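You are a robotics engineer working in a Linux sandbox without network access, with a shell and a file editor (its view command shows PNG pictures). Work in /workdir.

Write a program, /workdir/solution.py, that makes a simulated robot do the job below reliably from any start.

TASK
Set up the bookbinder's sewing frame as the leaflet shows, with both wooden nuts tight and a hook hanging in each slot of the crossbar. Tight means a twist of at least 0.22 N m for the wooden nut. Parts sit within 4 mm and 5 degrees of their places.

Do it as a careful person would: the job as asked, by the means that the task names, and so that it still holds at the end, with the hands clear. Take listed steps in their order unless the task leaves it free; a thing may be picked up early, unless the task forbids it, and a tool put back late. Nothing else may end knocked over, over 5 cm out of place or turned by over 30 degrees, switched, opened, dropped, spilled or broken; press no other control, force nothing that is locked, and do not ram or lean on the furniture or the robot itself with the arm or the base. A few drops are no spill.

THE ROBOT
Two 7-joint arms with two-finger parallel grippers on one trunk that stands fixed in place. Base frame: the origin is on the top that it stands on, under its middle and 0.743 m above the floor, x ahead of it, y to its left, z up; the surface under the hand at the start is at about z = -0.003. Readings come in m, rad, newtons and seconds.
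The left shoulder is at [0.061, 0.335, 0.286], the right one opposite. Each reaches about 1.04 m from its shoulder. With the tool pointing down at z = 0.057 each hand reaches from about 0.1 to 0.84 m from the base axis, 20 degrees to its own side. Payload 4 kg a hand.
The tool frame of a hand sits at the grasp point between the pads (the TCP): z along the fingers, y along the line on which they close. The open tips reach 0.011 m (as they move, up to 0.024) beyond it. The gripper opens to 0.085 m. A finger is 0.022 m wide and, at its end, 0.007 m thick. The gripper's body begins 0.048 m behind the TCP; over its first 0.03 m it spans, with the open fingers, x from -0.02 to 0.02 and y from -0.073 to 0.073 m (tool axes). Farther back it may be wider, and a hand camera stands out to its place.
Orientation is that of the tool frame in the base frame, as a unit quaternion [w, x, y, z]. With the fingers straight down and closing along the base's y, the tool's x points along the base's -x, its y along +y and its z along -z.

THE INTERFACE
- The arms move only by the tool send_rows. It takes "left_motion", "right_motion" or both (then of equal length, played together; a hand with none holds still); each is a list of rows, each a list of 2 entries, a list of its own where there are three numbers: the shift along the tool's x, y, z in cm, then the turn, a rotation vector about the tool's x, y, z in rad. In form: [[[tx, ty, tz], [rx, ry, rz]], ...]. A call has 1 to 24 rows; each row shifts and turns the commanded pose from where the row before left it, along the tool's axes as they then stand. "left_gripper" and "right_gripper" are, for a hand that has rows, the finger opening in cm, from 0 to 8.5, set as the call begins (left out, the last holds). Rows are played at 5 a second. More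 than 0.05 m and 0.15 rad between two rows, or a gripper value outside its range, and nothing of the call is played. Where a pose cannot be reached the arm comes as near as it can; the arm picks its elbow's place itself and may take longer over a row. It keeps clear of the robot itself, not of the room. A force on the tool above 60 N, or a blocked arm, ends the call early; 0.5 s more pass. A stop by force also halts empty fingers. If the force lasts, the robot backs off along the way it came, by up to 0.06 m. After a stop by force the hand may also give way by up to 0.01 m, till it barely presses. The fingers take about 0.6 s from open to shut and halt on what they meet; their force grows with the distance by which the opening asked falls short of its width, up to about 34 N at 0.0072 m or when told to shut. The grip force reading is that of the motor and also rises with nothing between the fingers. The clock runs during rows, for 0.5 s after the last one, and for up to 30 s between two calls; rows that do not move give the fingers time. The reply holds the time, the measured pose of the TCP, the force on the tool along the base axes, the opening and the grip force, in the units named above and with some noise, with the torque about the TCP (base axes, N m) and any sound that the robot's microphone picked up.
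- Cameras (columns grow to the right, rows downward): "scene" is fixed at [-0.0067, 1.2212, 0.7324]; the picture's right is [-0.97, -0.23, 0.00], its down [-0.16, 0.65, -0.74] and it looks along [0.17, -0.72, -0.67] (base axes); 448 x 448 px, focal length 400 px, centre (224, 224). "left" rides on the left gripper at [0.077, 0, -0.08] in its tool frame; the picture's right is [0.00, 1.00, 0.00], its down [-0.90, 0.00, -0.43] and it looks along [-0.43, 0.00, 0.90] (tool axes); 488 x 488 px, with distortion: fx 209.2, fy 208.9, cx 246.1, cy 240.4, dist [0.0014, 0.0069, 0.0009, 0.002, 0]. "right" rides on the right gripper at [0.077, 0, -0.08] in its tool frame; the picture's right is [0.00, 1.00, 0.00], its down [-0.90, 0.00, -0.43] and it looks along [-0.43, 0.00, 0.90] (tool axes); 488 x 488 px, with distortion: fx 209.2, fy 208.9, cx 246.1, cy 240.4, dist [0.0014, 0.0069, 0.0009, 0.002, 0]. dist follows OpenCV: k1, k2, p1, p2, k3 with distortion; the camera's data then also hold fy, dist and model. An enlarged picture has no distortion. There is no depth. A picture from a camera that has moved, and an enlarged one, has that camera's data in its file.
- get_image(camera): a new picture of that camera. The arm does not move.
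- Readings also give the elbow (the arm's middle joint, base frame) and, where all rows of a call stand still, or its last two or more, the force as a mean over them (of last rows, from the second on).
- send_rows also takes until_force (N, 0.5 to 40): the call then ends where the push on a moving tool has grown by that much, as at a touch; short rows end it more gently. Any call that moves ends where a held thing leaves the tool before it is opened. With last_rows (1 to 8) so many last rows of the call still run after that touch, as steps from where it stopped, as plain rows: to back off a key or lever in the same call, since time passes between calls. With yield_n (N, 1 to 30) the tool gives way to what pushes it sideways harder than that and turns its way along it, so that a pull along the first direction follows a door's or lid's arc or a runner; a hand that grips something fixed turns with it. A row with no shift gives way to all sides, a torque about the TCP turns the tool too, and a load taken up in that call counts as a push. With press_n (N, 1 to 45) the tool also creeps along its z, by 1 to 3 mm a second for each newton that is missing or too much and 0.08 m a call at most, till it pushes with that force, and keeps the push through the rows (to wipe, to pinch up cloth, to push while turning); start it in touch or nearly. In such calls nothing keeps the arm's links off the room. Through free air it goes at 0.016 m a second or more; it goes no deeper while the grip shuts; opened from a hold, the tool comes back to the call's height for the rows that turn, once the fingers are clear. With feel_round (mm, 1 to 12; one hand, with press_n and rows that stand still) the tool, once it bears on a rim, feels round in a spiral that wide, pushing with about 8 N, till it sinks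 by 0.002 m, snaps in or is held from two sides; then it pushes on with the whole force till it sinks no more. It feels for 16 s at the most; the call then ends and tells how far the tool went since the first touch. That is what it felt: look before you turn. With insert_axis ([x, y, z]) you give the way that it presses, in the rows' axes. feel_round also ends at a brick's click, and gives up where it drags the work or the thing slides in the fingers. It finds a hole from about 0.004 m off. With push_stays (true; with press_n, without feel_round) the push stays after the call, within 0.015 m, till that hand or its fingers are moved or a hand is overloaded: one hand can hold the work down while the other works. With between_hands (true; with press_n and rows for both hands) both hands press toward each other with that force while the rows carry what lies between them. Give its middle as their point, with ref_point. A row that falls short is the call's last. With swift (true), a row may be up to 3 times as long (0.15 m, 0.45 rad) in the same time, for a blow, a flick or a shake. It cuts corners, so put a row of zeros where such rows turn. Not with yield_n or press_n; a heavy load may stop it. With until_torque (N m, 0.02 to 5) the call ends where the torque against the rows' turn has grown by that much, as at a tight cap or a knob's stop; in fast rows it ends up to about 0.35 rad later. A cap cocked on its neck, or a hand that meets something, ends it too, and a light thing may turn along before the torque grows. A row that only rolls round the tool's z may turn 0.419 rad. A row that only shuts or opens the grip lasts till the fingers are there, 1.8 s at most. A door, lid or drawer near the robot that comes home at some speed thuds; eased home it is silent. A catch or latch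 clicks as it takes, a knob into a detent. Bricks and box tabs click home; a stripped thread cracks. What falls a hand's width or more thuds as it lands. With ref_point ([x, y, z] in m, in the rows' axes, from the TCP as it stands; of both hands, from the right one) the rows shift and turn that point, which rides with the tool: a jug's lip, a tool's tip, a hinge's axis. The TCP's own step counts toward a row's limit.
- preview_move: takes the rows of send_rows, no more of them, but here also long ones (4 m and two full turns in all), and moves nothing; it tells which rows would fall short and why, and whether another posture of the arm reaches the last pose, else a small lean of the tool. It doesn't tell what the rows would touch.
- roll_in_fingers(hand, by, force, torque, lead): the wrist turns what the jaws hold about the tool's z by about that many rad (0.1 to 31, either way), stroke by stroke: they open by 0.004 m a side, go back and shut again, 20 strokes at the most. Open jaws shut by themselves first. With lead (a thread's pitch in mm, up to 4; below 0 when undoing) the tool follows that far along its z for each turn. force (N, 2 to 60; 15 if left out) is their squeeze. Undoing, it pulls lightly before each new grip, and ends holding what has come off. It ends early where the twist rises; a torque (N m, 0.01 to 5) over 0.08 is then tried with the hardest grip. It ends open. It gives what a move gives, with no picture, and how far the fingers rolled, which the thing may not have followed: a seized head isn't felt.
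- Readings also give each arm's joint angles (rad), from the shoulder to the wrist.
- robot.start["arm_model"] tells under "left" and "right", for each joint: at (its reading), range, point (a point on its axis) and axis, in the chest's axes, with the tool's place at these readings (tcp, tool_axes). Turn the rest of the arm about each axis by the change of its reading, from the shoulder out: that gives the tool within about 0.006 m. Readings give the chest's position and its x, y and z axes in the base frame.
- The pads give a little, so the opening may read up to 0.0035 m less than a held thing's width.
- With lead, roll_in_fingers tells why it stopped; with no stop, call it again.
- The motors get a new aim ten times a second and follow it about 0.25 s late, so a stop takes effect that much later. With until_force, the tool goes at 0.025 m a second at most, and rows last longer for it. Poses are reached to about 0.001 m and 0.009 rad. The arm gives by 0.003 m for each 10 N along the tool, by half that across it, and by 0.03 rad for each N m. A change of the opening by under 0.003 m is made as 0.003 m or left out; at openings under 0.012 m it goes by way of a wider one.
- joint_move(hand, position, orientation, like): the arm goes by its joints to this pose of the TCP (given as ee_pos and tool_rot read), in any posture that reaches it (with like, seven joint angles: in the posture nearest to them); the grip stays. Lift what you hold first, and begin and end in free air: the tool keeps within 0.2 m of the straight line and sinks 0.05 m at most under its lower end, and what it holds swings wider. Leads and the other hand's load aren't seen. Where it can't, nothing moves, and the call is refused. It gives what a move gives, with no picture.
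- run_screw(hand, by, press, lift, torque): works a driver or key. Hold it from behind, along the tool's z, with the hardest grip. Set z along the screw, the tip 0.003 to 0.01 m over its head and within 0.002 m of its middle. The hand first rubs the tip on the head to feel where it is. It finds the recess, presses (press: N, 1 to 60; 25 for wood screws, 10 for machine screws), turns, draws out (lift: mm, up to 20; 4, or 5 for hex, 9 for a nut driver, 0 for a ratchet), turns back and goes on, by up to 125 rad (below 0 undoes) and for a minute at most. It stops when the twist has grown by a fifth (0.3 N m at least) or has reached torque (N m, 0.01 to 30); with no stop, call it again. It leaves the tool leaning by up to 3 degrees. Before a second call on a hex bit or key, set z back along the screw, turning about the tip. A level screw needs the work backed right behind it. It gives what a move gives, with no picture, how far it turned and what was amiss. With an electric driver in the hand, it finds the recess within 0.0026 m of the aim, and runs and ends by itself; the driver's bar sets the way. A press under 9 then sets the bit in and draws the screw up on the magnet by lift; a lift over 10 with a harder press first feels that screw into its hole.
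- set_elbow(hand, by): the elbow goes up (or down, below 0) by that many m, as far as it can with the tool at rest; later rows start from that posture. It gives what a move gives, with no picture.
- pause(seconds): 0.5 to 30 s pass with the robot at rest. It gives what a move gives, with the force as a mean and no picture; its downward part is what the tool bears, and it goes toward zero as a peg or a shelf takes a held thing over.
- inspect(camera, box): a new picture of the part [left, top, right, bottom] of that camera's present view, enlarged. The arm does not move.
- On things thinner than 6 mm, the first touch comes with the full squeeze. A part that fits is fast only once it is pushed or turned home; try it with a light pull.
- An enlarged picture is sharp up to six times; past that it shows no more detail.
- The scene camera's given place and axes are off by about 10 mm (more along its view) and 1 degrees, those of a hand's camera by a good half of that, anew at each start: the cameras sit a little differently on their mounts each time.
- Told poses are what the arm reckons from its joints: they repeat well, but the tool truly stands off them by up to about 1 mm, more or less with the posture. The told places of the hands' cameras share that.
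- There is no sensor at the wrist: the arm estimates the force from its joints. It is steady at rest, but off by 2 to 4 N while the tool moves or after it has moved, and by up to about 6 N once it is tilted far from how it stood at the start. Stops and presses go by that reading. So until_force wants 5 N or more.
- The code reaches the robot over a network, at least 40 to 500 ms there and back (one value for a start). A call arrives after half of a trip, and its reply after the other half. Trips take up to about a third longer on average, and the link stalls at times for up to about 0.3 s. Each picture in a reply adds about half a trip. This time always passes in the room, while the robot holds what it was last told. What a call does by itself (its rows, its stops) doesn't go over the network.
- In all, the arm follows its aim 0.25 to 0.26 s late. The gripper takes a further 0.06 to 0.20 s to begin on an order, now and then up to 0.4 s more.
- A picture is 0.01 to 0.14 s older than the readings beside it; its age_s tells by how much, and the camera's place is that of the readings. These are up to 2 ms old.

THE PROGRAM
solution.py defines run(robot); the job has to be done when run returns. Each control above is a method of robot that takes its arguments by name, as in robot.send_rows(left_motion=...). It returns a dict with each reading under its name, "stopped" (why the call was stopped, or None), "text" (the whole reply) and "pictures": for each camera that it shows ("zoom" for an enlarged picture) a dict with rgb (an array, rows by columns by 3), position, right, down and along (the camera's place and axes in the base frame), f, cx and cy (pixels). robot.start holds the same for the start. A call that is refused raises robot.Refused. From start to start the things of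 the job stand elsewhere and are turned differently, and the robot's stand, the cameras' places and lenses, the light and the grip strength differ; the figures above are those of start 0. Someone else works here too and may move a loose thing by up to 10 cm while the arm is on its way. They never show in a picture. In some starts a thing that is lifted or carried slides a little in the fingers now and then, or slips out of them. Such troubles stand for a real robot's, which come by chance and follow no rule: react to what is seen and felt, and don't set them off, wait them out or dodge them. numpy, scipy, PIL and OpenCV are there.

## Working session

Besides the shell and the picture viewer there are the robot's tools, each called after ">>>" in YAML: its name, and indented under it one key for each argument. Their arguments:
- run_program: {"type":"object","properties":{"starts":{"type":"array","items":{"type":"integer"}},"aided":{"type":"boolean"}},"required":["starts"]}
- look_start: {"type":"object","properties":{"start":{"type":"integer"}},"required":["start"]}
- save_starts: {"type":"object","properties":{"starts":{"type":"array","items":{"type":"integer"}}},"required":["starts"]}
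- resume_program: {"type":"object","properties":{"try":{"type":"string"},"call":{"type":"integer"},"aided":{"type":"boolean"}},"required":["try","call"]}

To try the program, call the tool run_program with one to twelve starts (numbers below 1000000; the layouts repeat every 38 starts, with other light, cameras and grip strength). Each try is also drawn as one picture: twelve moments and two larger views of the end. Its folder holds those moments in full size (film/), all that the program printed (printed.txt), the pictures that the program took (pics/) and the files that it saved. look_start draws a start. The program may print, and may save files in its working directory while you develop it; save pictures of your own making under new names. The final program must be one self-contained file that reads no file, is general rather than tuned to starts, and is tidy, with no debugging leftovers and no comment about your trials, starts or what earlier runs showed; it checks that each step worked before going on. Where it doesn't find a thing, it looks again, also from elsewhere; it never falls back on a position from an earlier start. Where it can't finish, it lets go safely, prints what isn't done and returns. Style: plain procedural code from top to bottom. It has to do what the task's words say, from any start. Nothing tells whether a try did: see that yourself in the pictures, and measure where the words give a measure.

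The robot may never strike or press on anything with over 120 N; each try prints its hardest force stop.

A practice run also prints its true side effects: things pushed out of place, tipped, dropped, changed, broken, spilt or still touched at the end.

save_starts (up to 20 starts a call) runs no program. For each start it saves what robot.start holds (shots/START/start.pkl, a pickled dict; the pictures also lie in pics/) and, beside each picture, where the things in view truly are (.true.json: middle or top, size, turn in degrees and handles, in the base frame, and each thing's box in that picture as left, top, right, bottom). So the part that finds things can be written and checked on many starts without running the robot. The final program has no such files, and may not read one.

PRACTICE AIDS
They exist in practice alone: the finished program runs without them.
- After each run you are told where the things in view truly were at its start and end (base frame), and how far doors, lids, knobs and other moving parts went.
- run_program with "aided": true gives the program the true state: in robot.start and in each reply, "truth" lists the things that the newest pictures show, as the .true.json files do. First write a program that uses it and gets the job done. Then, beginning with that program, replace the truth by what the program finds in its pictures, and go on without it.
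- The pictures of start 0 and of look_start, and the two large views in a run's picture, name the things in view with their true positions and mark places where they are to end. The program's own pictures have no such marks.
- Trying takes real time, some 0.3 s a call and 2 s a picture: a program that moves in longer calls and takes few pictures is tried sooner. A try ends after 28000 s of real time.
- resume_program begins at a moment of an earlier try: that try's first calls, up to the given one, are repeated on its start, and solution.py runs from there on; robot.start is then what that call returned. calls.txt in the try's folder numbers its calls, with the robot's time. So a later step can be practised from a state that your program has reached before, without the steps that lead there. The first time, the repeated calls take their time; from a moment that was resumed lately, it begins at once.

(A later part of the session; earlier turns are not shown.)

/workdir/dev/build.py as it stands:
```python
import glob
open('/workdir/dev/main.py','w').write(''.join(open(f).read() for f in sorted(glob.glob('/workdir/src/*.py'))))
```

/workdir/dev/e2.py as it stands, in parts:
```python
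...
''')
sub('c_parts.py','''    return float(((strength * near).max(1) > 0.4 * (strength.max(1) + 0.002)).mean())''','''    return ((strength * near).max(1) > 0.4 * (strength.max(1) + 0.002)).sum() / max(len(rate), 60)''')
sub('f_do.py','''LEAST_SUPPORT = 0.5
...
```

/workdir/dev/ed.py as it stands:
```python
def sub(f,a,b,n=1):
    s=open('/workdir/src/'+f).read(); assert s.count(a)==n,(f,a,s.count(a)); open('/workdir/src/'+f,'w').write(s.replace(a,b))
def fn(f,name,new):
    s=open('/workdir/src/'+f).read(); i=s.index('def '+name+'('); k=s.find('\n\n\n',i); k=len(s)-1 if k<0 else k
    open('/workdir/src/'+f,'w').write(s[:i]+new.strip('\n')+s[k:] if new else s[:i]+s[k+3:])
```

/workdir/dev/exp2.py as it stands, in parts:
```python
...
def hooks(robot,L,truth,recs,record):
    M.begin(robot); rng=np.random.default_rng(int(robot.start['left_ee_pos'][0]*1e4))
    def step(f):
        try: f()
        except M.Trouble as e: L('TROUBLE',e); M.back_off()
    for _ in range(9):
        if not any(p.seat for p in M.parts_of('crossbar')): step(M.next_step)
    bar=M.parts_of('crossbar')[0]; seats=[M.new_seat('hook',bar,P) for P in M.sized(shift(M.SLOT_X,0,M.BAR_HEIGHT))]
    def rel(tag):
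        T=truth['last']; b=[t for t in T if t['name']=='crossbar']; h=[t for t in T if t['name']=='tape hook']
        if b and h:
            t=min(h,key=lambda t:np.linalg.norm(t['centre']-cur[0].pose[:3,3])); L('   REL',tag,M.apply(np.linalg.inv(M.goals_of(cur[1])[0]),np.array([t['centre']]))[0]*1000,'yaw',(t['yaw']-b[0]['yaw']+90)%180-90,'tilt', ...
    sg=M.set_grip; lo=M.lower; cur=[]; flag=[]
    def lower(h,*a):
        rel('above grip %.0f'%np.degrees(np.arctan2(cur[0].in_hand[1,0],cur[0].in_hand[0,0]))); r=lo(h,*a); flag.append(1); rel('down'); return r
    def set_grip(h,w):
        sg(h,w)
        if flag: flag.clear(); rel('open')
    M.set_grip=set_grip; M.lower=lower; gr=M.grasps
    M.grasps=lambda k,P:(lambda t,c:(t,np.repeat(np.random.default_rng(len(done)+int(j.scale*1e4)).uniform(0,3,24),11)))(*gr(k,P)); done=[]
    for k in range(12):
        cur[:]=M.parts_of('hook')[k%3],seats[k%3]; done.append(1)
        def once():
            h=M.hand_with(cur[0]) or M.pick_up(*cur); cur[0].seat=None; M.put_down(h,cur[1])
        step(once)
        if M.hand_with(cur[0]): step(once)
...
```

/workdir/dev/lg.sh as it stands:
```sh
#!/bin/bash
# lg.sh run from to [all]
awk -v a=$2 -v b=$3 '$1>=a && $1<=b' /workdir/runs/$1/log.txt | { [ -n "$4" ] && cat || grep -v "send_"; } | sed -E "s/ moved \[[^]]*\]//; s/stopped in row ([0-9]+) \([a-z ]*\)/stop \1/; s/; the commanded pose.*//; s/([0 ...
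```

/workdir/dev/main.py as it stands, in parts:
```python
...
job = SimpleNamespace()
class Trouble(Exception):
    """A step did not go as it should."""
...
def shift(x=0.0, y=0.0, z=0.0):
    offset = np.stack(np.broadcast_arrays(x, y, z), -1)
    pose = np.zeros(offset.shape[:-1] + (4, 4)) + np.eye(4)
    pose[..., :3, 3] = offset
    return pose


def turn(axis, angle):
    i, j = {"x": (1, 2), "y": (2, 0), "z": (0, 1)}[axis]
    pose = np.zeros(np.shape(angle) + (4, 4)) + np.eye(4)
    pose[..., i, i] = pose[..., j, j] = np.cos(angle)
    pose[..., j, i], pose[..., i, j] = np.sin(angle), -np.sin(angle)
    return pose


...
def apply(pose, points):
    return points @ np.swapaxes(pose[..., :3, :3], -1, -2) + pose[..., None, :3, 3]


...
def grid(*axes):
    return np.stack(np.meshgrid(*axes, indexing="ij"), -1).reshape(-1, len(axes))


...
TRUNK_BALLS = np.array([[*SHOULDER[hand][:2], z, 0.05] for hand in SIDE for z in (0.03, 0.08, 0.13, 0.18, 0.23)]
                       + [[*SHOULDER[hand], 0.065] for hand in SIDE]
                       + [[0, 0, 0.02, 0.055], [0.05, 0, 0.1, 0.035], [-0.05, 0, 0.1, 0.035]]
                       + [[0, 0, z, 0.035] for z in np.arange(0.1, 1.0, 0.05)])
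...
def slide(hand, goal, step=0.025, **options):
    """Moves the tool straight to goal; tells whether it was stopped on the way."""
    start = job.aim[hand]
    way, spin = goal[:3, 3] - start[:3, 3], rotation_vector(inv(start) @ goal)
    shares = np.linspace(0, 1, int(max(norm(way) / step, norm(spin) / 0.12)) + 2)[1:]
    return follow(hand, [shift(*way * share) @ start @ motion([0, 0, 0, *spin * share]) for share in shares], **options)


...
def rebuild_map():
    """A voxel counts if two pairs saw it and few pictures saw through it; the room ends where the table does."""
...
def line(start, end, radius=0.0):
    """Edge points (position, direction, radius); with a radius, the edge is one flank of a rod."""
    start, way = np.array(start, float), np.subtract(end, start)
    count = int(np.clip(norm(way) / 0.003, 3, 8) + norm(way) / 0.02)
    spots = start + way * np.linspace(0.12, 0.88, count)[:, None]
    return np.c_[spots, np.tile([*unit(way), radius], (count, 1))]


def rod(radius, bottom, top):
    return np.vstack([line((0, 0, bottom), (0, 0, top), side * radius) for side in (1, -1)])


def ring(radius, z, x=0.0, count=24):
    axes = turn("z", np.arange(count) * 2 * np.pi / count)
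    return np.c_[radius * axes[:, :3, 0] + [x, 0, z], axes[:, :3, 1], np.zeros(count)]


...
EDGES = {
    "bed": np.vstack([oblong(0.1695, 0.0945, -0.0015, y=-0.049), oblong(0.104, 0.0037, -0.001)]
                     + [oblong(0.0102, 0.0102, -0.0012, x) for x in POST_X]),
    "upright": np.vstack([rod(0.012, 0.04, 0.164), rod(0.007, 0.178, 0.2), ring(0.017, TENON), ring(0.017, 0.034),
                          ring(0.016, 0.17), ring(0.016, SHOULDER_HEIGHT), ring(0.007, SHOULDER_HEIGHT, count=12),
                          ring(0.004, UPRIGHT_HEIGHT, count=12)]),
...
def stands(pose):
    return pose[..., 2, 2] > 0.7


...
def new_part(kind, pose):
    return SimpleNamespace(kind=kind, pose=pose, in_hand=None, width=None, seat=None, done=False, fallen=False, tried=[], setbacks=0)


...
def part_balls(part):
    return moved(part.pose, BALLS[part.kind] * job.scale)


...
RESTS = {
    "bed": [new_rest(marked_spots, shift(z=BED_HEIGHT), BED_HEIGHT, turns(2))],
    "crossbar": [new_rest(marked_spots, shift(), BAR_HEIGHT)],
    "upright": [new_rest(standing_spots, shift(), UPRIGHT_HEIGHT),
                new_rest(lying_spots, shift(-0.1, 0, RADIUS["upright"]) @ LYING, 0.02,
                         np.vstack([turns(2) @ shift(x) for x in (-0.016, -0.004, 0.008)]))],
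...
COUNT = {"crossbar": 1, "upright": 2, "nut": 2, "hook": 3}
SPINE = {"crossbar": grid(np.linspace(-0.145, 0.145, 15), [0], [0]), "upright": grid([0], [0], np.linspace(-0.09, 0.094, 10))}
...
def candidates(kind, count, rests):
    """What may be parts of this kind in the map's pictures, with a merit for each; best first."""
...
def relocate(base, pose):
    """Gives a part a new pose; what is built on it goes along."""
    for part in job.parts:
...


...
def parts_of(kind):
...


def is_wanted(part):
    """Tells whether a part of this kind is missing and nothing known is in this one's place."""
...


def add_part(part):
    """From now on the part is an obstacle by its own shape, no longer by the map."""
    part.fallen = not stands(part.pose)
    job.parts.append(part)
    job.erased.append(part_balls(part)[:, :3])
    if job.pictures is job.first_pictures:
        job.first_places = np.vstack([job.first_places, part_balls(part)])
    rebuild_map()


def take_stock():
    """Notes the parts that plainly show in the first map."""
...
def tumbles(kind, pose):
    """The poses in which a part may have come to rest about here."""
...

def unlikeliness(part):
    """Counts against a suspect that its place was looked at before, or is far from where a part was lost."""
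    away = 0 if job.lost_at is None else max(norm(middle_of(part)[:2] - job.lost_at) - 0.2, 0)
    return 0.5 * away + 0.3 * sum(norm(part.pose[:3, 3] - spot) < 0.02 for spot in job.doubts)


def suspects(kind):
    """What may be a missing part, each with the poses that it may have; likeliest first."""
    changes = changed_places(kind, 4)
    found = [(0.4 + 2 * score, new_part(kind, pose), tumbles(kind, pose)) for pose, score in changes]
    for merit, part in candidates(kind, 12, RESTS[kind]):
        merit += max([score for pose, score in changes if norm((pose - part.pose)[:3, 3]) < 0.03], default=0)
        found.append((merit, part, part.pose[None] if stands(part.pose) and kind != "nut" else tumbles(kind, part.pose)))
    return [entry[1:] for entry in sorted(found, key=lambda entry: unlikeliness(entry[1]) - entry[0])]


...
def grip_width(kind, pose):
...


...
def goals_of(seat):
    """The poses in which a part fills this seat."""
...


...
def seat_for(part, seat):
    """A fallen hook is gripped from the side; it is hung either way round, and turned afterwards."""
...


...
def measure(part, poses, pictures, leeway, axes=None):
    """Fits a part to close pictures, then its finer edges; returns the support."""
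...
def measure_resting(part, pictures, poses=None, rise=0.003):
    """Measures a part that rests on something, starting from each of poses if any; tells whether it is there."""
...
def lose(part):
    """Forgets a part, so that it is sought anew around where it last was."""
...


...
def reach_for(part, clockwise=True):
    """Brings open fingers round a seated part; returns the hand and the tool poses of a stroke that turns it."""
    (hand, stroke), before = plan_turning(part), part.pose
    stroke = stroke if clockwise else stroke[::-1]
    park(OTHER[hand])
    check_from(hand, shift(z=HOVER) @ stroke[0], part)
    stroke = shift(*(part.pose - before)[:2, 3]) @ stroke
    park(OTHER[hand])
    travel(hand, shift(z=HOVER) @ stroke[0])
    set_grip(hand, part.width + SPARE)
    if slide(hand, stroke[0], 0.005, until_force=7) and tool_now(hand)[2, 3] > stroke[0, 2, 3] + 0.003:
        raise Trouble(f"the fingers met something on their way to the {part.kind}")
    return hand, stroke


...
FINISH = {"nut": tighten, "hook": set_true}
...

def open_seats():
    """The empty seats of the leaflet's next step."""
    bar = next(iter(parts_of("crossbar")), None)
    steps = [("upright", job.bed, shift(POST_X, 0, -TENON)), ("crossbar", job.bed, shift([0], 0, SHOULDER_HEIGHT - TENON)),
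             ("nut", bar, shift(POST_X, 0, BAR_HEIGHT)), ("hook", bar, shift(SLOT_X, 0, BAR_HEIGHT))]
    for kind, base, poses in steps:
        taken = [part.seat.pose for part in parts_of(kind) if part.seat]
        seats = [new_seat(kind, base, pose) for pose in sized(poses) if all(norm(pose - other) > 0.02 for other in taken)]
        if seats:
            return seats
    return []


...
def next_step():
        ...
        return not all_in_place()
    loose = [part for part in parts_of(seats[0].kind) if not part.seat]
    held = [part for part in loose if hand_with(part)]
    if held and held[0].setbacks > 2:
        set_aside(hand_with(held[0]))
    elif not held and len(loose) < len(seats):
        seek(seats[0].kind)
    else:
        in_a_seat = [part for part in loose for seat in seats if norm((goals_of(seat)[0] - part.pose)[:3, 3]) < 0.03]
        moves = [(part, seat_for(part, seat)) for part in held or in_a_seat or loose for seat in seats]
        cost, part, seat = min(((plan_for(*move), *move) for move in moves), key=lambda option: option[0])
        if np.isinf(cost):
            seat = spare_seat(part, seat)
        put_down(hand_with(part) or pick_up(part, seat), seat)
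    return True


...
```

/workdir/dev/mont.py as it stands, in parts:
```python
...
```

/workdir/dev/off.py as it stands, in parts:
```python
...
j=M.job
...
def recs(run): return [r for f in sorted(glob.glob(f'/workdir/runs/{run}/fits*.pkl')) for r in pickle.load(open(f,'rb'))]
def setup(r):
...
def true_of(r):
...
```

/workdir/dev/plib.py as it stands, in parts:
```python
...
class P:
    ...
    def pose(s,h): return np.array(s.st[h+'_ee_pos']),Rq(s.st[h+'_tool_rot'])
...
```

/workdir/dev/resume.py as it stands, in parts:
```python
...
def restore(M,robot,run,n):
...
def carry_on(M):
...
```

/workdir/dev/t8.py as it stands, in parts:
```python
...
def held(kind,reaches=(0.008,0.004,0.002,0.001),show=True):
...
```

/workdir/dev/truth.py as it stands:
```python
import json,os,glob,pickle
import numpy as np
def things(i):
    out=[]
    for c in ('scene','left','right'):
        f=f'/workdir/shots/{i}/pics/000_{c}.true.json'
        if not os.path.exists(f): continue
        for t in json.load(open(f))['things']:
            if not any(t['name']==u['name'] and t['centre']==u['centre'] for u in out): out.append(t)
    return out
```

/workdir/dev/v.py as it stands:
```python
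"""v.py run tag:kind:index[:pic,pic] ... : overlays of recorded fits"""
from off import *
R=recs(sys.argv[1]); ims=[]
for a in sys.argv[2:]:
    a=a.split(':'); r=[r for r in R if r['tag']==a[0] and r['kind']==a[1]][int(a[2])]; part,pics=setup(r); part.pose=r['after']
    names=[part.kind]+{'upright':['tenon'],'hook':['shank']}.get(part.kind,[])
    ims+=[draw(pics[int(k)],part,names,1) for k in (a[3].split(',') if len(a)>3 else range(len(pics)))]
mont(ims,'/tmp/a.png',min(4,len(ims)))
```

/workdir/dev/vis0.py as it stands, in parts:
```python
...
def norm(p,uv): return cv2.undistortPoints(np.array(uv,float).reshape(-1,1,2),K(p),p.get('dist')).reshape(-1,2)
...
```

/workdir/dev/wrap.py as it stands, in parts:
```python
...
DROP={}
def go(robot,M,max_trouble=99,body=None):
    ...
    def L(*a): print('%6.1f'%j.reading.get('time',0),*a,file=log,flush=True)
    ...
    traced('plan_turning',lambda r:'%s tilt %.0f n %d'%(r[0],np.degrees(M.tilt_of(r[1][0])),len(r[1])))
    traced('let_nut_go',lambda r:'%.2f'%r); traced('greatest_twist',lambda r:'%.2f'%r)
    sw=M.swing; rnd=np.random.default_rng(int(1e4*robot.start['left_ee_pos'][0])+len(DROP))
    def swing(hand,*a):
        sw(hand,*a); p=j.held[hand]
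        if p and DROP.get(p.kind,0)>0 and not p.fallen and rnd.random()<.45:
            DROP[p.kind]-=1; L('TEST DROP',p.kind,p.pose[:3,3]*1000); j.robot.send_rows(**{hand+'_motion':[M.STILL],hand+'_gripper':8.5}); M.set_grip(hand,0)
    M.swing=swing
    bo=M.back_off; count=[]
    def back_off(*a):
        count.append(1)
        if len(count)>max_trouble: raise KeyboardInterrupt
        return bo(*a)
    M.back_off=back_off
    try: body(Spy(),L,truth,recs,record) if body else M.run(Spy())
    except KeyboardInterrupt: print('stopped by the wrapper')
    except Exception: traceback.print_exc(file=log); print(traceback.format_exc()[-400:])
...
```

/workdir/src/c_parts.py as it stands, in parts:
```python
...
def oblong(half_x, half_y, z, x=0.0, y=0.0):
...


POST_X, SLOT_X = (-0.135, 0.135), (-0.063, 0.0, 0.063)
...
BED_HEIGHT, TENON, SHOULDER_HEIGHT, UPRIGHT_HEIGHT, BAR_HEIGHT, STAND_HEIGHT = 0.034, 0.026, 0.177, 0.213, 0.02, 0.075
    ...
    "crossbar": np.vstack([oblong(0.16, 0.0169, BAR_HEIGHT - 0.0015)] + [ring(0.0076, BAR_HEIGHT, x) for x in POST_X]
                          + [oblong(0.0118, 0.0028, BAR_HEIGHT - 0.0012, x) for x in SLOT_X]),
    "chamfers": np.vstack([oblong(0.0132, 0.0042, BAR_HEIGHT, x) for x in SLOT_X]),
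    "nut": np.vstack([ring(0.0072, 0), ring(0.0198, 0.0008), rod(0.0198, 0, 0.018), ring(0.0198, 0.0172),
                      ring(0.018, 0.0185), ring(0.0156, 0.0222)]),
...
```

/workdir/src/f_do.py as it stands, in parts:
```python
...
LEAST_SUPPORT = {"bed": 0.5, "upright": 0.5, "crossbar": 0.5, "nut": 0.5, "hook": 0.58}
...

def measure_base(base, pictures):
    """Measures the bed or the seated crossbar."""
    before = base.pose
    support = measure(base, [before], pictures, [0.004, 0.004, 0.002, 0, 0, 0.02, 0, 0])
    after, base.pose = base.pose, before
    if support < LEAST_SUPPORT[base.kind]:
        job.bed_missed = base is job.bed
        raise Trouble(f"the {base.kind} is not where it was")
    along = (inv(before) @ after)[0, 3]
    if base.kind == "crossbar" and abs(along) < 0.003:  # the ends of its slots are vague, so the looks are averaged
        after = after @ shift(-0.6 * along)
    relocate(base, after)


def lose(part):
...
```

View /tmp/a.png

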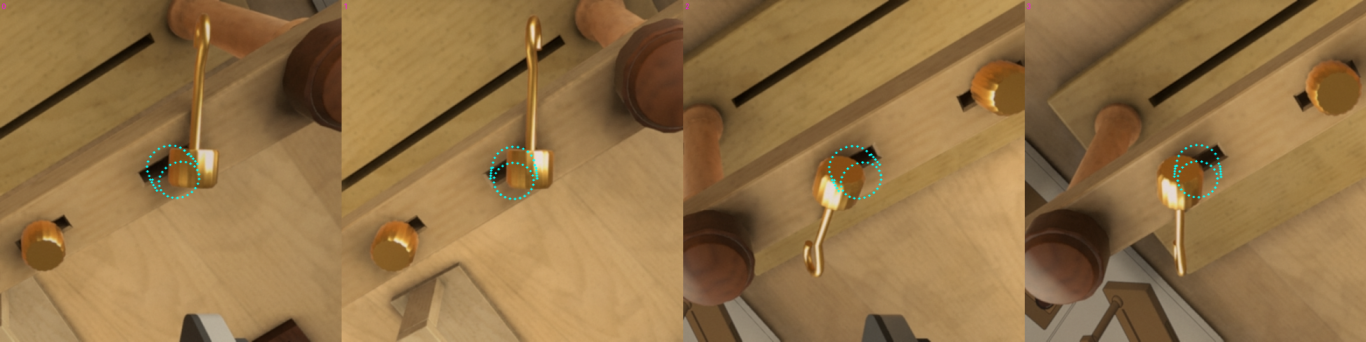

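```bash
cd /workdir/dev; cat > t4.py <<'E'
from off import *
R=recs('038_start152')
for r in R:
    part,pics=setup(r); goal=r['before']
    for label,poses in (('tumbles',M.tumbles('hook',goal)),('x3',np.vstack([M.tumbles('hook',goal@M.shift(x)) for x in (-.012,0,.012)]))):
        part.pose=goal; t=time.time(); me=M.measure; sup=[]
        def mm(*a,**k): s=me(*a,**k); sup.append(s); return s
        M.measure=mm; ok=M.measure_resting(part,pics,poses,0.006); M.measure=me
        c=M.apply(part.pose,np.array([[0,0,-.0193]])*j.scale)[0]
        print(label,ok,sup,c,np.degrees(np.arccos(part.pose[2,2])),(np.linalg.inv(goal)@part.pose)[:3,3],'wanted',M.is_wanted(part),'%.1fs'%(time.time()-t))
E
python t4.py
```

```text
tumbles True [0.7441860465116279] [0.4152 0.3246 0.1982] 64.63878844942808 [-0.0105 -0.0044  0.0071] wanted True 5.0s
x3 True [0.7255639097744361] [0.4163 0.3263 0.2014] 69.50922854921153 [-0.0103 -0.0064  0.0088] wanted True 11.8s
tumbles True [0.8170731707317073] [0.4171 0.3247 0.2005] 71.09761398896676 [-0.0117 -0.0044  0.0073] wanted True 4.6s
x3 True [0.8346774193548387] [0.4171 0.3248 0.2004] 71.03532319922606 [-0.0117 -0.0045  0.0072] wanted True 11.6s
```

```bash
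cd /workdir; cat runs/*/printed.txt | grep Trouble | sed -E 's/: stopped.*//; s/refused a move.*/refused a move/' | sort | uniq -c | sort -rn | head -40; grep -h "base crossbar" runs/03[0-6]*/log.txt | python -c "
import sys,re,numpy as np
np.set_printoptions(precision=2,suppress=True)
A=[]
for l in sys.stdin:
    m=re.search(r'sup ([\d.]+) moved \[(.*?)\] at .* err \[(.*?)\] yaw (\S+)',l)
    if m: A.append([float(m[1]),*map(float,m[2].split()),*map(float,m[3].split()),float(m[4])])
A=np.array(A); print(len(A)); print(np.quantile(A,[0,.01,.05,.5,.95,.99,1],axis=0))"; grep -h "base bed" runs/0[23]*/log.txt | python -c "
import sys,re,numpy as np
np.set_printoptions(precision=2,suppress=True)
A=[]
for l in sys.stdin:
    m=re.search(r'sup ([\d.]+) moved \[(.*?)\] at .* err \[(.*?)\] yaw (\S+)',l)
    if m: A.append([float(m[1]),*map(float,m[2].split()),*map(float,m[3].split()),float(m[4])])
A=np.array(A); print(len(A)); print(np.quantile(A,[0,.01,.05,.5,.95,.99,1],axis=0))"
```

```text
     35 Trouble: the nut does not come tight
     28 Trouble: no grasp takes the hook to its place
     18 Trouble: the hook slipped out of the fingers
     10 Trouble: the upright slipped out of the fingers
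      9 Trouble: the crossbar is not where it was
      9 Trouble: one hook is not to be seen
      8 Trouble: the right arm finds no free way
      8 Trouble: the hook does not go in
      7 Trouble: the nut slipped out of the fingers
      6 Trouble: the nut is not where it was
      5 Trouble: the left arm finds no free way
      5 Trouble: the crossbar slipped out of the fingers
      4 Trouble: the nut is not to be seen in the fingers
      4 Trouble: the nut is not between the fingers
      3 Trouble: the upright is not to be seen in the fingers
      3 Trouble: the crossbar is not between the fingers
      2 Trouble: the hook is not where it was
      2 Trouble: a crossbar is not to be seen
      1 main.Trouble: the upright slipped out of the fingers
      1 Trouble: the upright is not where it was
      1 Trouble: the right arm was stopped
      1 Trouble: the nut does not go in
      1 Trouble: the hook is not between the fingers
      1 Trouble: the hook cannot reach its place as it is held
      1 Trouble: the fingers met something on their way to the nut
      1 Trouble: one upright is not to be seen
      1 Trouble: one nut is not to be seen
      1 Trouble: a upright is not to be seen
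      1     raise Trouble(f"the {part.kind} slipped out of the fingers")
460
[[ 0.39 -3.8  -3.7  -4.9  -2.5  -4.6  -6.3  -0.7 ]
 [ 0.54 -2.34 -2.24 -2.34 -2.2  -1.48 -4.83 -0.6 ]
 [ 0.66 -1.6  -1.5  -1.6  -1.5  -1.   -1.91 -0.5 ]
 [ 0.78 -0.    0.    0.    0.1   0.1  -0.3   0.05]
 [ 0.91  1.6   1.4   1.4   1.3   1.3   1.3   0.4 ]
 [ 0.93  2.64  3.    2.54  1.7   2.04  2.3   0.7 ]
 [ 0.97  3.9   4.8   6.1   4.9   3.4   3.4   0.8 ]]
191
[[ 0.73 -2.1  -2.7  -2.9  -2.   -1.7  -2.4  -0.7 ]
 [ 0.75 -1.9  -1.61 -2.42 -1.72 -1.51 -1.92 -0.6 ]
 [ 0.8  -1.4  -1.2  -1.6  -1.4  -1.4  -1.65 -0.5 ]
 [ 0.91  0.1   0.   -0.1   0.1   0.    0.1   0.1 ]
 [ 1.    1.4   1.1   1.6   1.5   1.7   2.25  0.5 ]
 [ 1.    1.85  1.53  2.45  2.46  2.11  2.73  0.61]
 [ 1.    3.5   2.2   3.7   3.    2.7   3.2   0.8 ]]
```

```bash
cd /workdir/dev; python v.py 036_start154 base:crossbar:1:0,2,3,5; python - <<'E'
import cv2
im=cv2.imread('/tmp/a.png'); cv2.imwrite('/tmp/a.png',cv2.resize(im,None,fx=.85,fy=.85,interpolation=cv2.INTER_AREA))
E
```

```text
(no output)
```

View /tmp/a.png

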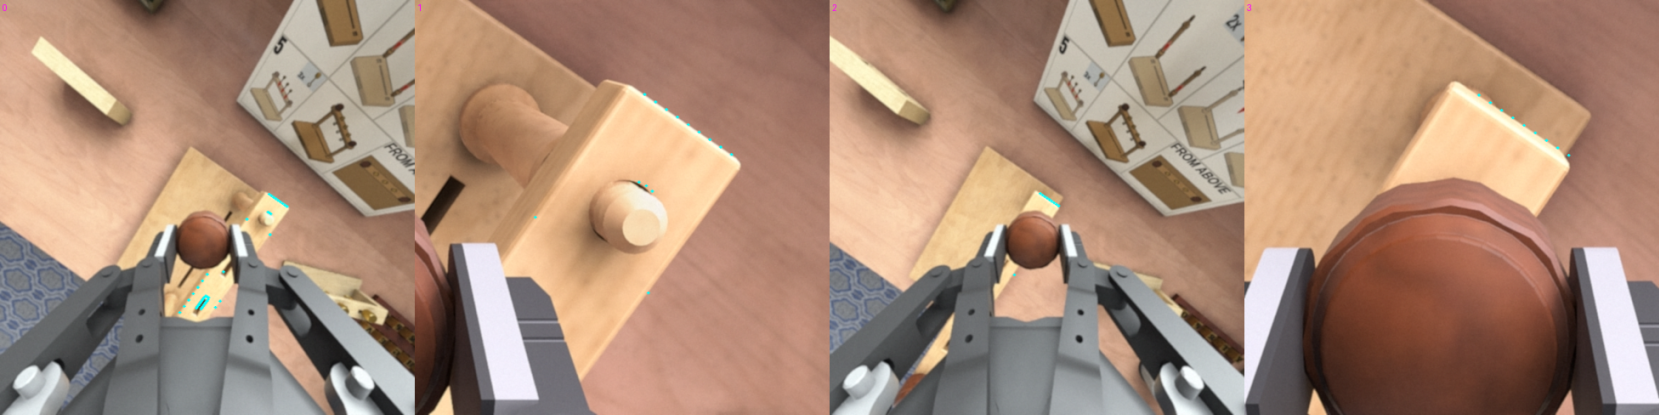

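```bash
cd /workdir/dev; cat > t5.py <<'E'
from off import *
from multiprocessing import Pool
E0=M.EDGES['crossbar'].copy(); H=M.BAR_HEIGHT
ends=np.vstack([M.line((.12*s,y,H-.0015),(.16*s,y,H-.0015)) for s in(-1,1) for y in(-.0169,.0169)])
spind=np.vstack([np.vstack([M.rod(.007,H,H+.013),M.ring(.004,.036,count=12)])+[x,0,0,0,0,0,0] for x in M.POST_X])
def one(run):
    out=[]; bed=None; last={}
    for r in recs(run):
        if r['tag']=='base' and r['kind']=='bed': bed=r['after']
        if r['tag']=='base' and r['kind']=='crossbar' and true_of(r) is not None:
            T=true_of(r); row=[]
            for v,(E,anch,lz) in enumerate(((E0,0,.002),(np.vstack([E0,ends]),0,.002),(np.vstack([E0,ends]),1,.002),(np.vstack([E0,ends]),1,.001),(np.vstack([E0,ends,spind]),1,.001))):
                part,pics=setup(r); M.EDGES['crossbar']=E; anchor=bed@M.shift(z=(M.SHOULDER_HEIGHT-M.TENON)*j.scale)
                if v==4: j.parts=[p for p in j.parts if p.kind!='upright']
                b=last.get(v,r['before']).copy()
                if anch: b[2,3]=anchor[2,3]
                s=M.measure(part,[b],pics,[.004,.004,lz,0,0,.02,0,0]); a=part.pose; al=(np.linalg.inv(b)@a)[0,3]
                if abs(al)<.003: a=a@M.shift(-.6*al)
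                last[v]=a; row.append([s,*(anchor[:3,:3].T@(a-T)[:3,3]*1000)])
            out.append((row,any(k=='nut' for k,_,_ in r['held'].values())))
    return out
if __name__=='__main__':
    runs=[f.split('/')[-1] for f in sorted(glob.glob('/workdir/runs/03[026]_*'))]
    R=sum(Pool(2).map(one,runs),[]); np.set_printoptions(precision=2)
    for nut in(1,0):
        A=np.array([r for r,n in R if n==nut]); print('nut' if nut else 'hook',len(A))
        for v in range(A.shape[1]): print(v,'sup min %.2f q5 %.2f'%(A[:,v,0].min(),np.quantile(A[:,v,0],.05)),'rms',np.sqrt((A[:,v,1:]**2).mean(0)),'max',np.abs(A[:,v,1:]).max(0))
E
OMP_NUM_THREADS=1 OPENBLAS_NUM_THREADS=1 timeout 570 python t5.py
```

```text
nut 57
0 sup min 0.37 q5 0.51 rms [0.9  0.78 1.99] max [3.07 2.18 6.34]
1 sup min 0.50 q5 0.61 rms [0.67 0.6  1.13] max [1.87 1.37 3.01]
2 sup min 0.55 q5 0.63 rms [0.83 0.54 1.06] max [2.42 1.33 3.02]
3 sup min 0.56 q5 0.61 rms [0.63 0.59 1.07] max [1.47 1.39 2.91]
4 sup min 0.49 q5 0.51 rms [0.65 0.58 1.04] max [1.39 1.29 2.79]
hook 291
0 sup min 0.52 q5 0.66 rms [0.57 0.64 1.06] max [1.74 6.38 5.95]
1 sup min 0.53 q5 0.67 rms [0.56 0.54 0.99] max [1.63 1.8  4.12]
2 sup min 0.52 q5 0.66 rms [0.57 0.52 0.98] max [1.58 1.9  3.84]
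3 sup min 0.47 q5 0.64 rms [0.59 0.49 0.97] max [1.97 1.88 3.53]
4 sup min 0.44 q5 0.65 rms [0.58 0.5  0.99] max [1.98 1.88 3.53]
```

```bash
cd /workdir/dev; cat > /tmp/e.py <<'E'
from ed import *
sub('c_parts.py','''                          + [oblong(0.0118, 0.0028, BAR_HEIGHT - 0.0012, x) for x in SLOT_X]),''',
'''                          + [oblong(0.0118, 0.0028, BAR_HEIGHT - 0.0012, x) for x in SLOT_X]
                          + [line((x, y, z), (x + 0.04, y, z))
                             for x, y, z in grid([-0.16, 0.12], [-0.0169, 0.0169], [BAR_HEIGHT - 0.0015])]),''')
fn('f_do.py','measure_base','''def measure_base(base, pictures):
    """Measures the bed or the seated crossbar, whose height follows from the bed's."""
    before = base.pose
    start = shift(z=(goals_of(base.seat)[0] - before)[2, 3]) @ before if base.seat else before
    support = measure(base, [start], pictures, [0.004, 0.004, 0.0015 if base.seat else 0.002, 0, 0, 0.02, 0, 0])
    after, base.pose = base.pose, before
    if support < 0.9 * LEAST_SUPPORT[base.kind]:
        job.bed_missed = base is job.bed
        raise Trouble(f"the {base.kind} is not where it was")
    along = (inv(before) @ after)[0, 3]
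    if base.kind == "crossbar" and abs(along) < 0.003:  # the ends of its slots are vague, so the looks are averaged
        after = after @ shift(-0.6 * along)
    relocate(base, after)
''')
E
python /tmp/e.py 2>&1 || (cp /tmp/e.py e_tmp.py; python e_tmp.py; rm e_tmp.py); cat ed.py; grep -n "0.9 \* LEAST" ../src/f_do.py
```

```text
Traceback (most recent call last):
  File "/tmp/e.py", line 1, in <module>
    from ed import *
ModuleNotFoundError: No module named 'ed'
def sub(f,a,b,n=1):
    s=open('/workdir/src/'+f).read(); assert s.count(a)==n,(f,a,s.count(a)); open('/workdir/src/'+f,'w').write(s.replace(a,b))
def fn(f,name,new):
    s=open('/workdir/src/'+f).read(); i=s.index('def '+name+'('); k=s.find('\n\n\n',i); k=len(s)-1 if k<0 else k
    open('/workdir/src/'+f,'w').write(s[:i]+new.strip('\n')+s[k:] if new else s[:i]+s[k+3:])
151:    if support < 0.9 * LEAST_SUPPORT[base.kind]:
```

```bash
cd /workdir/dev; cat > e_tmp.py <<'E'
from ed import *
s=open('/workdir/src/f_do.py').read(); i=s.index('def open_seats('); k=s.index('\n\n\n',i); os_=s[i:k]
fn('f_do.py','open_seats','')
fn('d_find.py','is_wanted',os_+'''


def seat_at(part):
    """The open seat that a loose part lies in or on, if any."""
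    return next((seat for seat in open_seats()
                 if seat.kind == part.kind and norm((goals_of(seat)[0] - part.pose)[:3, 3]) < 0.04), None)


def fills(part, seat):
    offset = inv(goals_of(seat)[0]) @ part.pose
    play = [0.014 if part.kind == "hook" else 0.004, 0.004, seat.proud + 0.003]
    return offset[2, 2] > 0.999 and (np.abs(offset[:3, 3]) < play).all()


def is_wanted(part):
    """Tells whether a part of this kind is missing, and this one is at an open seat or clear of all that is known."""
    known = cKDTree(np.vstack([TRUNK_BALLS, *map(part_balls, job.parts)])[:, :3])
    clear = np.quantile(known.query(part_balls(part)[:, :3])[0], 0.15) > 0.018
    return len(parts_of(part.kind)) < COUNT[part.kind] and bool(clear or seat_at(part))
''')
fn('d_find.py','add_part','''def add_part(part):
    """From now on the part is an obstacle by its own shape, no longer by the map. It may have fallen into its seat."""
    part.fallen, seat = not stands(part.pose), seat_at(part)
    if seat and fills(part, seat):
        part.seat, part.done = seat, part.kind not in FINISH
    job.parts.append(part)
    job.erased.append(part_balls(part)[:, :3])
    if job.pictures is job.first_pictures:
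        job.first_places = np.vstack([job.first_places, part_balls(part)])
    rebuild_map()
''')
sub('d_find.py','''def unlikeliness(''','''def landings(seat):
    """The poses in which a part may have come to rest in a seat, on it or on the crossbar beside it."""
    goal = goals_of(seat)[0]
    if seat.kind in SPINE:
        heights, tilts = grid(np.linspace(0, seat.entry, 5), np.linspace(-0.12, 0.12, 5)).T
        return goal @ shift(z=heights) @ turn("y", tilts)
    return np.vstack([tumbles(seat.kind, goal @ shift(0.015 * k, 0, seat.proud * (k == 0))) for k in range(-3, 4)])


def unlikeliness(''')
sub('d_find.py','''    for merit, part in candidates(kind, 12, RESTS[kind]):
''','''    found += [(1.3, new_part(kind, goals_of(seat)[0]), landings(seat)) for seat in open_seats()
              if seat.kind == kind and job.lost_at is not None and norm(goals_of(seat)[0, :2, 3] - job.lost_at) < 0.1]
    for merit, part in candidates(kind, 12, RESTS[kind]):
''')
sub('f_do.py','''        in_a_seat = [part for part in loose for seat in seats if norm((goals_of(seat)[0] - part.pose)[:3, 3]) < 0.03]
        moves = [(part, seat_for(part, seat)) for part in held or in_a_seat or loose for seat in seats]
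''','''        in_the_way = [part for part in loose if seat_at(part)]
        moves = [(part, seat_for(part, seat)) for part in held or in_the_way or loose for seat in seats]
''')
sub('f_do.py','''    stroke = stroke if clockwise else stroke[::-1]
''','''    stroke, part.width = stroke if clockwise else stroke[::-1], grip_width(part.kind, part.pose)
''')
E
python e_tmp.py; python build.py
python - <<'E'
s=open('/workdir/dev/wrap.py').read()
s=s.replace("DROP={}\n","DROP={}\nSEATDROP={}\n").replace("    bo=M.back_off;","""    lo=M.lower
    def lower(hand,seat,goal):
        p=j.held[hand]
        if seat.base and SEATDROP.get(p.kind,0)>0:
            SEATDROP[p.kind]-=1; M.slide(hand,M.shift(z=seat.entry+rnd.uniform(.004,.05))@goal@np.linalg.inv(p.in_hand),.015)
            L('TEST DROP',p.kind,p.pose[:3,3]*1000); j.robot.send_rows(**{hand+'_motion':[M.STILL],hand+'_gripper':8.5}); M.lose(p); raise M.Trouble('test drop of the '+p.kind)
        return lo(hand,seat,goal)
    M.lower=lower
    bo=M.back_off;""")
open('/workdir/dev/wrap.py','w').write(s)
E
cat > ../solution.py <<'E'
import sys; sys.path.insert(0,'/workdir/dev')
import main as M, wrap, resume, numpy as np
def body(robot,L,truth,recs,record):
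    resume.restore(M,robot,'036_start152',2); resume.carry_on(M)
def run(robot): wrap.go(robot,M,max_trouble=10,body=body)
E
```

```text
(no output)
```

>>> resume_program:
  try: "036_start152"
  call: 827
  aided: true

```text
start 152: the program ran to its end; ended at 1670 s after 57 calls; force stops 0; side effects: none; picture: runs/039_start152/film.png
truly, at the start (base frame, m): sewing frame bed middle [0.341, 0.372, 0.014], turned 169.0 degrees; frame upright middle [0.312, 0.546, 0.102], turned 53.0 degrees; frame upright middle [0.07, 0.58, 0.102], turned 114.0 degrees; crossbar middle [0.37, 0.646, 0.007], turned -4.0 degrees; tape hook middle [0.181, 0.187, 0.053], turned -103.0 degrees; tape hook middle [0.169, 0.134, 0.053], turned -103.0 degrees; tape hook middle [0.156, 0.081, 0.053], turned -103.0 degrees; wooden nut middle [0.195, 0.774, 0.009], turned 150.0 degrees; wooden nut middle [0.185, 0.896, 0.009], turned 32.0 degrees; letter o type middle [0.339, -0.04, 0.014], turned -93.0 degrees; letter a type middle [0.289, -0.037, 0.014], turned -93.0 degrees; letter p type middle [0.337, -0.085, 0.014], turned -93.0 degrees; letter e type middle [0.286, -0.082, 0.014], turned -93.0 degrees; letter r type middle [0.334, -0.129, 0.014], turned -93.0 degrees; letter g type middle [0.284, -0.127, 0.014], turned -93.0 degrees; type case middle [0.309, -0.128, 0.003], turned -93.0 degrees
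truly, at the end (base frame, m): sewing frame bed middle [0.341, 0.372, 0.014], turned 169.0 degrees; frame upright middle [0.201, 0.348, 0.11], turned -11.0 degrees; frame upright middle [0.463, 0.298, 0.11], turned 78.0 degrees; crossbar middle [0.332, 0.322, 0.189], turned 169.0 degrees; tape hook middle [0.392, 0.311, 0.18], turned 170.0 degrees; tape hook middle [0.33, 0.322, 0.18], turned 170.0 degrees; tape hook middle [0.27, 0.334, 0.18], turned 170.0 degrees; wooden nut middle [0.201, 0.348, 0.211], turned -108.0 degrees; wooden nut middle [0.463, 0.298, 0.211], turned -26.0 degrees; letter y type middle [0.329, -0.219, 0.014], turned -93.0 degrees; letter l type middle [0.279, -0.216, 0.014], turned -93.0 degrees; letter t type middle [0.332, -0.174, 0.014], turned -93.0 degrees; leaflet middle [0.603, -0.395, 0.135], turned -93.0 degrees; letter h type middle [0.281, -0.171, 0.014], turned -93.0 degrees; steel chase middle [0.29, -0.377, 0.006], turned -93.0 degrees; letter r type middle [0.334, -0.129, 0.014], turned -93.0 degrees
```

```bash
cd /workdir; dev/lg.sh 039_start152 0 9999 | cut -c1-120 | tail -25; cat > solution.py <<'E'
import sys; sys.path.insert(0,'/workdir/dev')
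import main as M, wrap
def run(robot):
    wrap.SEATDROP={'upright':1,'crossbar':1,'nut':2,'hook':3}
    wrap.go(robot,M,max_trouble=16)
E
```

```text
1486.3 NUT 0 -26 78 0.211
1486.3 NUT 1 -108 -11 0.211
1491.9 > seek hook
1491.9 > survey 
1568.0 suspect 0 hook 294 at [392. 310. 180.] err [-0.2 -0.9 0.2] yaw -1.0 tilt 0.0/0
1568.0 suspect 0 hook 42 at [195. 640. -19.] err [ -75.3 306. -199.2] yaw -32.2 tilt 0.0/0
1568.0 suspect 0 hook 42 at [547. 628. -19.] err [ 154.8 316.6 -199.2] yaw 76.0 tilt 0.0/0
1568.0 > look_at hook 
1597.7 rest hook sup 0.88 at [392. 311. 181.] err [-0.1 0.3 0.6] yaw -124.7 tilt 0.9/0
1597.7 > set_true hook
1644.9 rest hook sup 0.88 at [392. 311. 180.] err [-0.3 0.3 0.2] yaw -124.7 tilt 0.0/0
1644.9 side hook sup 1.00 at [392. 311. 180.] err [-0.3 0.3 0.2] yaw 0.3 tilt 0.0/0
1644.9 > look_at crossbar 
1663.0 rest nut sup 0.62 at [462. 298. 211.] err [-0.7 -0.4 0.1] yaw 0.0 tilt 0.0/0
1663.0 rest nut sup 0.78 at [200. 347. 211.] err [-0.7 -0.5 0.4] yaw 0.0 tilt 0.0/0
1663.0 rest hook sup 0.68 at [330. 322. 182.] err [-0.3 -0.2 2. ] yaw 0.0 tilt 0.0/0
1663.0 rest hook sup 0.89 at [269. 333. 180.] err [-0.8 -0.8 0.2] yaw 0.0 tilt 0.0/0
1663.0 rest hook sup 0.77 at [391. 311. 182.] err [-0.8 0.3 2.1] yaw 0.3 tilt 0.0/0
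1670.3 FINAL u[-0.6 0.9 0.3] y0.0 t0 u[-0.5 -0.1 0.3] y-1.0 t0 c[-0.7 1.4 0.1] y0.0 t0 n[-0.6 0.9 -0.2] y0.0 t0 n[-0.5 -
1670.3 end; real 165 s, cpu 78 s, 281 MB
```

>>> run_program:
  starts: [158,159,160,161]
  aided: true

```text
start 158: the program ran to its end; ended at 1991 s after 943 calls; force stops 0; side effects: none; picture: runs/040_start158/film.png
truly, at the start (base frame, m): sewing frame bed middle [0.33, 0.311, 0.013], turned -23.0 degrees; frame upright middle [0.397, 0.657, 0.105], turned -24.0 degrees; frame upright middle [0.144, 0.656, 0.105], turned -117.0 degrees; crossbar middle [0.37, 0.519, 0.006], turned 4.0 degrees; tape hook middle [0.23, 0.089, 0.054], turned -85.0 degrees; tape hook middle [0.235, 0.032, 0.054], turned -85.0 degrees; tape hook middle [0.239, -0.025, 0.054], turned -85.0 degrees; wooden nut middle [0.403, 0.84, 0.008], turned 123.0 degrees; wooden nut middle [0.155, 0.827, 0.008], turned -72.0 degrees; hook stand middle [0.235, 0.032, 0.035], turned -85.0 degrees; letter o type middle [0.354, -0.141, 0.013], turned -90.0 degrees; letter a type middle [0.302, -0.141, 0.013], turned -90.0 degrees; letter p type middle [0.354, -0.187, 0.013], turned -90.0 degrees; letter e type middle [0.301, -0.187, 0.013], turned -90.0 degrees; upright stand middle [0.328, 0.682, 0.012], turned -90.0 degrees; letter r type middle [0.353, -0.234, 0.013], turned -90.0 degrees
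truly, at the end (base frame, m): sewing frame bed middle [0.33, 0.311, 0.013], turned -23.0 degrees; frame upright middle [0.479, 0.305, 0.113], turned -114.0 degrees; frame upright middle [0.221, 0.413, 0.113], turned -114.0 degrees; crossbar middle [0.349, 0.359, 0.196], turned -23.0 degrees; tape hook middle [0.41, 0.334, 0.187], turned -22.0 degrees; tape hook middle [0.289, 0.384, 0.187], turned -24.0 degrees; tape hook middle [0.348, 0.359, 0.187], turned -23.0 degrees; wooden nut middle [0.221, 0.413, 0.22], turned 11.0 degrees; wooden nut middle [0.479, 0.305, 0.22], turned -158.0 degrees; letter y type middle [0.353, -0.326, 0.013], turned -90.0 degrees; letter l type middle [0.3, -0.326, 0.013], turned -90.0 degrees; letter t type middle [0.353, -0.28, 0.013], turned -90.0 degrees; letter h type middle [0.301, -0.28, 0.013], turned -90.0 degrees; letter r type middle [0.353, -0.234, 0.013], turned -90.0 degrees; steel chase middle [0.321, -0.483, 0.004], turned -90.0 degrees; letter g type middle [0.301, -0.233, 0.013], turned -90.0 degrees
Trouble: test drop of the upright
Trouble: test drop of the crossbar
Trouble: test drop of the nut
Trouble: test drop of the nut
Trouble: test drop of the hook
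Trouble: test drop of the hook
Trouble: test drop of the hook

start 159: the program ran to its end; ended at 2630 s after 1284 calls; force stops 0; side effects: none; picture: runs/040_start159/film.png
truly, at the start (base frame, m): sewing frame bed middle [0.302, 0.244, 0.016], turned 0.0 degrees; frame upright middle [0.018, 0.714, 0.112], turned -153.0 degrees; frame upright middle [0.352, 0.416, 0.112], turned 3.0 degrees; crossbar middle [0.149, 0.512, 0.008], turned 6.0 degrees; tape hook middle [0.141, 0.041, 0.058], turned -84.0 degrees; tape hook middle [0.147, -0.018, 0.058], turned -84.0 degrees; tape hook middle [0.153, -0.078, 0.058], turned -84.0 degrees; wooden nut middle [0.139, 0.764, 0.011], turned 165.0 degrees; wooden nut middle [0.455, 0.483, 0.011], turned -10.0 degrees; leaflet middle [0.602, -0.521, 0.127], turned -91.0 degrees; upright stand middle [0.308, 0.649, 0.015], turned -91.0 degrees; letter y type middle [0.32, -0.353, 0.014], turned -91.0 degrees; letter t type middle [0.321, -0.31, 0.014], turned -91.0 degrees; letter r type middle [0.322, -0.266, 0.014], turned -91.0 degrees; leaflet middle [0.62, 0.351, 0.127], turned -87.0 degrees; letter p type middle [0.323, -0.223, 0.014], turned -91.0 degrees
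truly, at the end (base frame, m): sewing frame bed middle [0.302, 0.244, 0.016], turned 0.0 degrees; frame upright middle [0.448, 0.298, 0.12], turned 179.0 degrees; frame upright middle [0.156, 0.298, 0.12], turned 89.0 degrees; crossbar middle [0.303, 0.297, 0.207], turned 0.0 degrees; tape hook middle [0.304, 0.297, 0.197], turned 0.0 degrees; tape hook middle [0.237, 0.297, 0.197], turned -2.0 degrees; tape hook middle [0.371, 0.298, 0.197], turned 1.0 degrees; wooden nut middle [0.156, 0.298, 0.231], turned -92.0 degrees; wooden nut middle [0.448, 0.298, 0.231], turned -90.0 degrees
Trouble: test drop of the upright
Trouble: test drop of the crossbar
Trouble: test drop of the nut
Trouble: test drop of the nut
Trouble: test drop of the hook
Trouble: test drop of the hook
Trouble: test drop of the hook

start 160: the program ran to its end; ended at 2700 s after 1143 calls; force stops 0; side effects: none; picture: runs/040_start160/film.png
truly, at the start (base frame, m): sewing frame bed middle [0.304, 0.288, 0.015], turned 167.0 degrees; frame upright middle [0.148, 0.771, 0.108], turned 93.0 degrees; frame upright middle [0.268, 0.753, 0.108], turned 130.0 degrees; crossbar middle [0.371, 0.473, 0.008], turned -9.0 degrees; tape hook middle [0.233, 0.065, 0.056], turned -70.0 degrees; tape hook middle [0.252, 0.011, 0.056], turned -70.0 degrees; tape hook middle [0.271, -0.043, 0.056], turned -70.0 degrees; wooden nut middle [0.398, 0.841, 0.011], turned -39.0 degrees; wooden nut middle [0.197, 0.609, 0.011], turned 104.0 degrees; hook stand middle [0.252, 0.011, 0.037], turned -70.0 degrees; letter o type middle [0.33, -0.149, 0.014], turned -96.0 degrees; letter a type middle [0.282, -0.144, 0.014], turned -96.0 degrees; letter p type middle [0.326, -0.191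, 0.014], turned -96.0 degrees; letter e type middle [0.278, -0.186, 0.014], turned -96.0 degrees; letter r type middle [0.322, -0.233, 0.014], turned -96.0 degrees; letter g type middle [0.274, -0.229, 0.014], turned -96.0 degrees
truly, at the end (base frame, m): sewing frame bed middle [0.304, 0.288, 0.015], turned 167.0 degrees; frame upright middle [0.428, 0.206, 0.116], turned 76.0 degrees; frame upright middle [0.156, 0.269, 0.116], turned 76.0 degrees; crossbar middle [0.293, 0.237, 0.199], turned 167.0 degrees; tape hook middle [0.294, 0.238, 0.189], turned 168.0 degrees; tape hook middle [0.357, 0.222, 0.189], turned 166.0 degrees; tape hook middle [0.231, 0.253, 0.189], turned 167.0 degrees; wooden nut middle [0.428, 0.206, 0.222], turned -29.0 degrees; wooden nut middle [0.156, 0.269, 0.222], turned -105.0 degrees; leaflet middle [0.581, -0.51, 0.128], turned -96.0 degrees; letter r type middle [0.322, -0.233, 0.014], turned -96.0 degrees; letter t type middle [0.318, -0.276, 0.014], turned -96.0 degrees
Trouble: test drop of the upright
Trouble: the crossbar slipped out of the fingers
Trouble: test drop of the crossbar
Trouble: test drop of the nut
Trouble: test drop of the nut
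Trouble: test drop of the hook
Trouble: test drop of the hook
Trouble: test drop of the hook

start 161: the program ran to its end; ended at 2187 s after 1011 calls; force stops 0; side effects: none; picture: runs/040_start161/film.png
truly, at the start (base frame, m): 
truly, at the end (base frame, m): sewing frame bed middle [0.433, 0.295, 0.013], turned 49.0 degrees; frame upright middle [0.306, 0.225, 0.111], turned 138.0 degrees; frame upright middle [0.483, 0.431, 0.111], turned 49.0 degrees; crossbar middle [0.395, 0.328, 0.191], turned -131.0 degrees; tape hook middle [0.396, 0.327, 0.182], turned 51.0 degrees; tape hook middle [0.353, 0.28, 0.182], turned 48.0 degrees; tape hook middle [0.437, 0.375, 0.182], turned 52.0 degrees; wooden nut middle [0.483, 0.431, 0.214], turned 6.0 degrees; wooden nut middle [0.306, 0.225, 0.214], turned -16.0 degrees
Trouble: test drop of the upright
Trouble: the fingers met something on their way to the crossbar
Trouble: the crossbar is not where it was
Trouble: test drop of the crossbar
Trouble: test drop of the nut
Trouble: test drop of the nut
Trouble: test drop of the hook
Trouble: test drop of the hook
Trouble: test drop of the hook
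```

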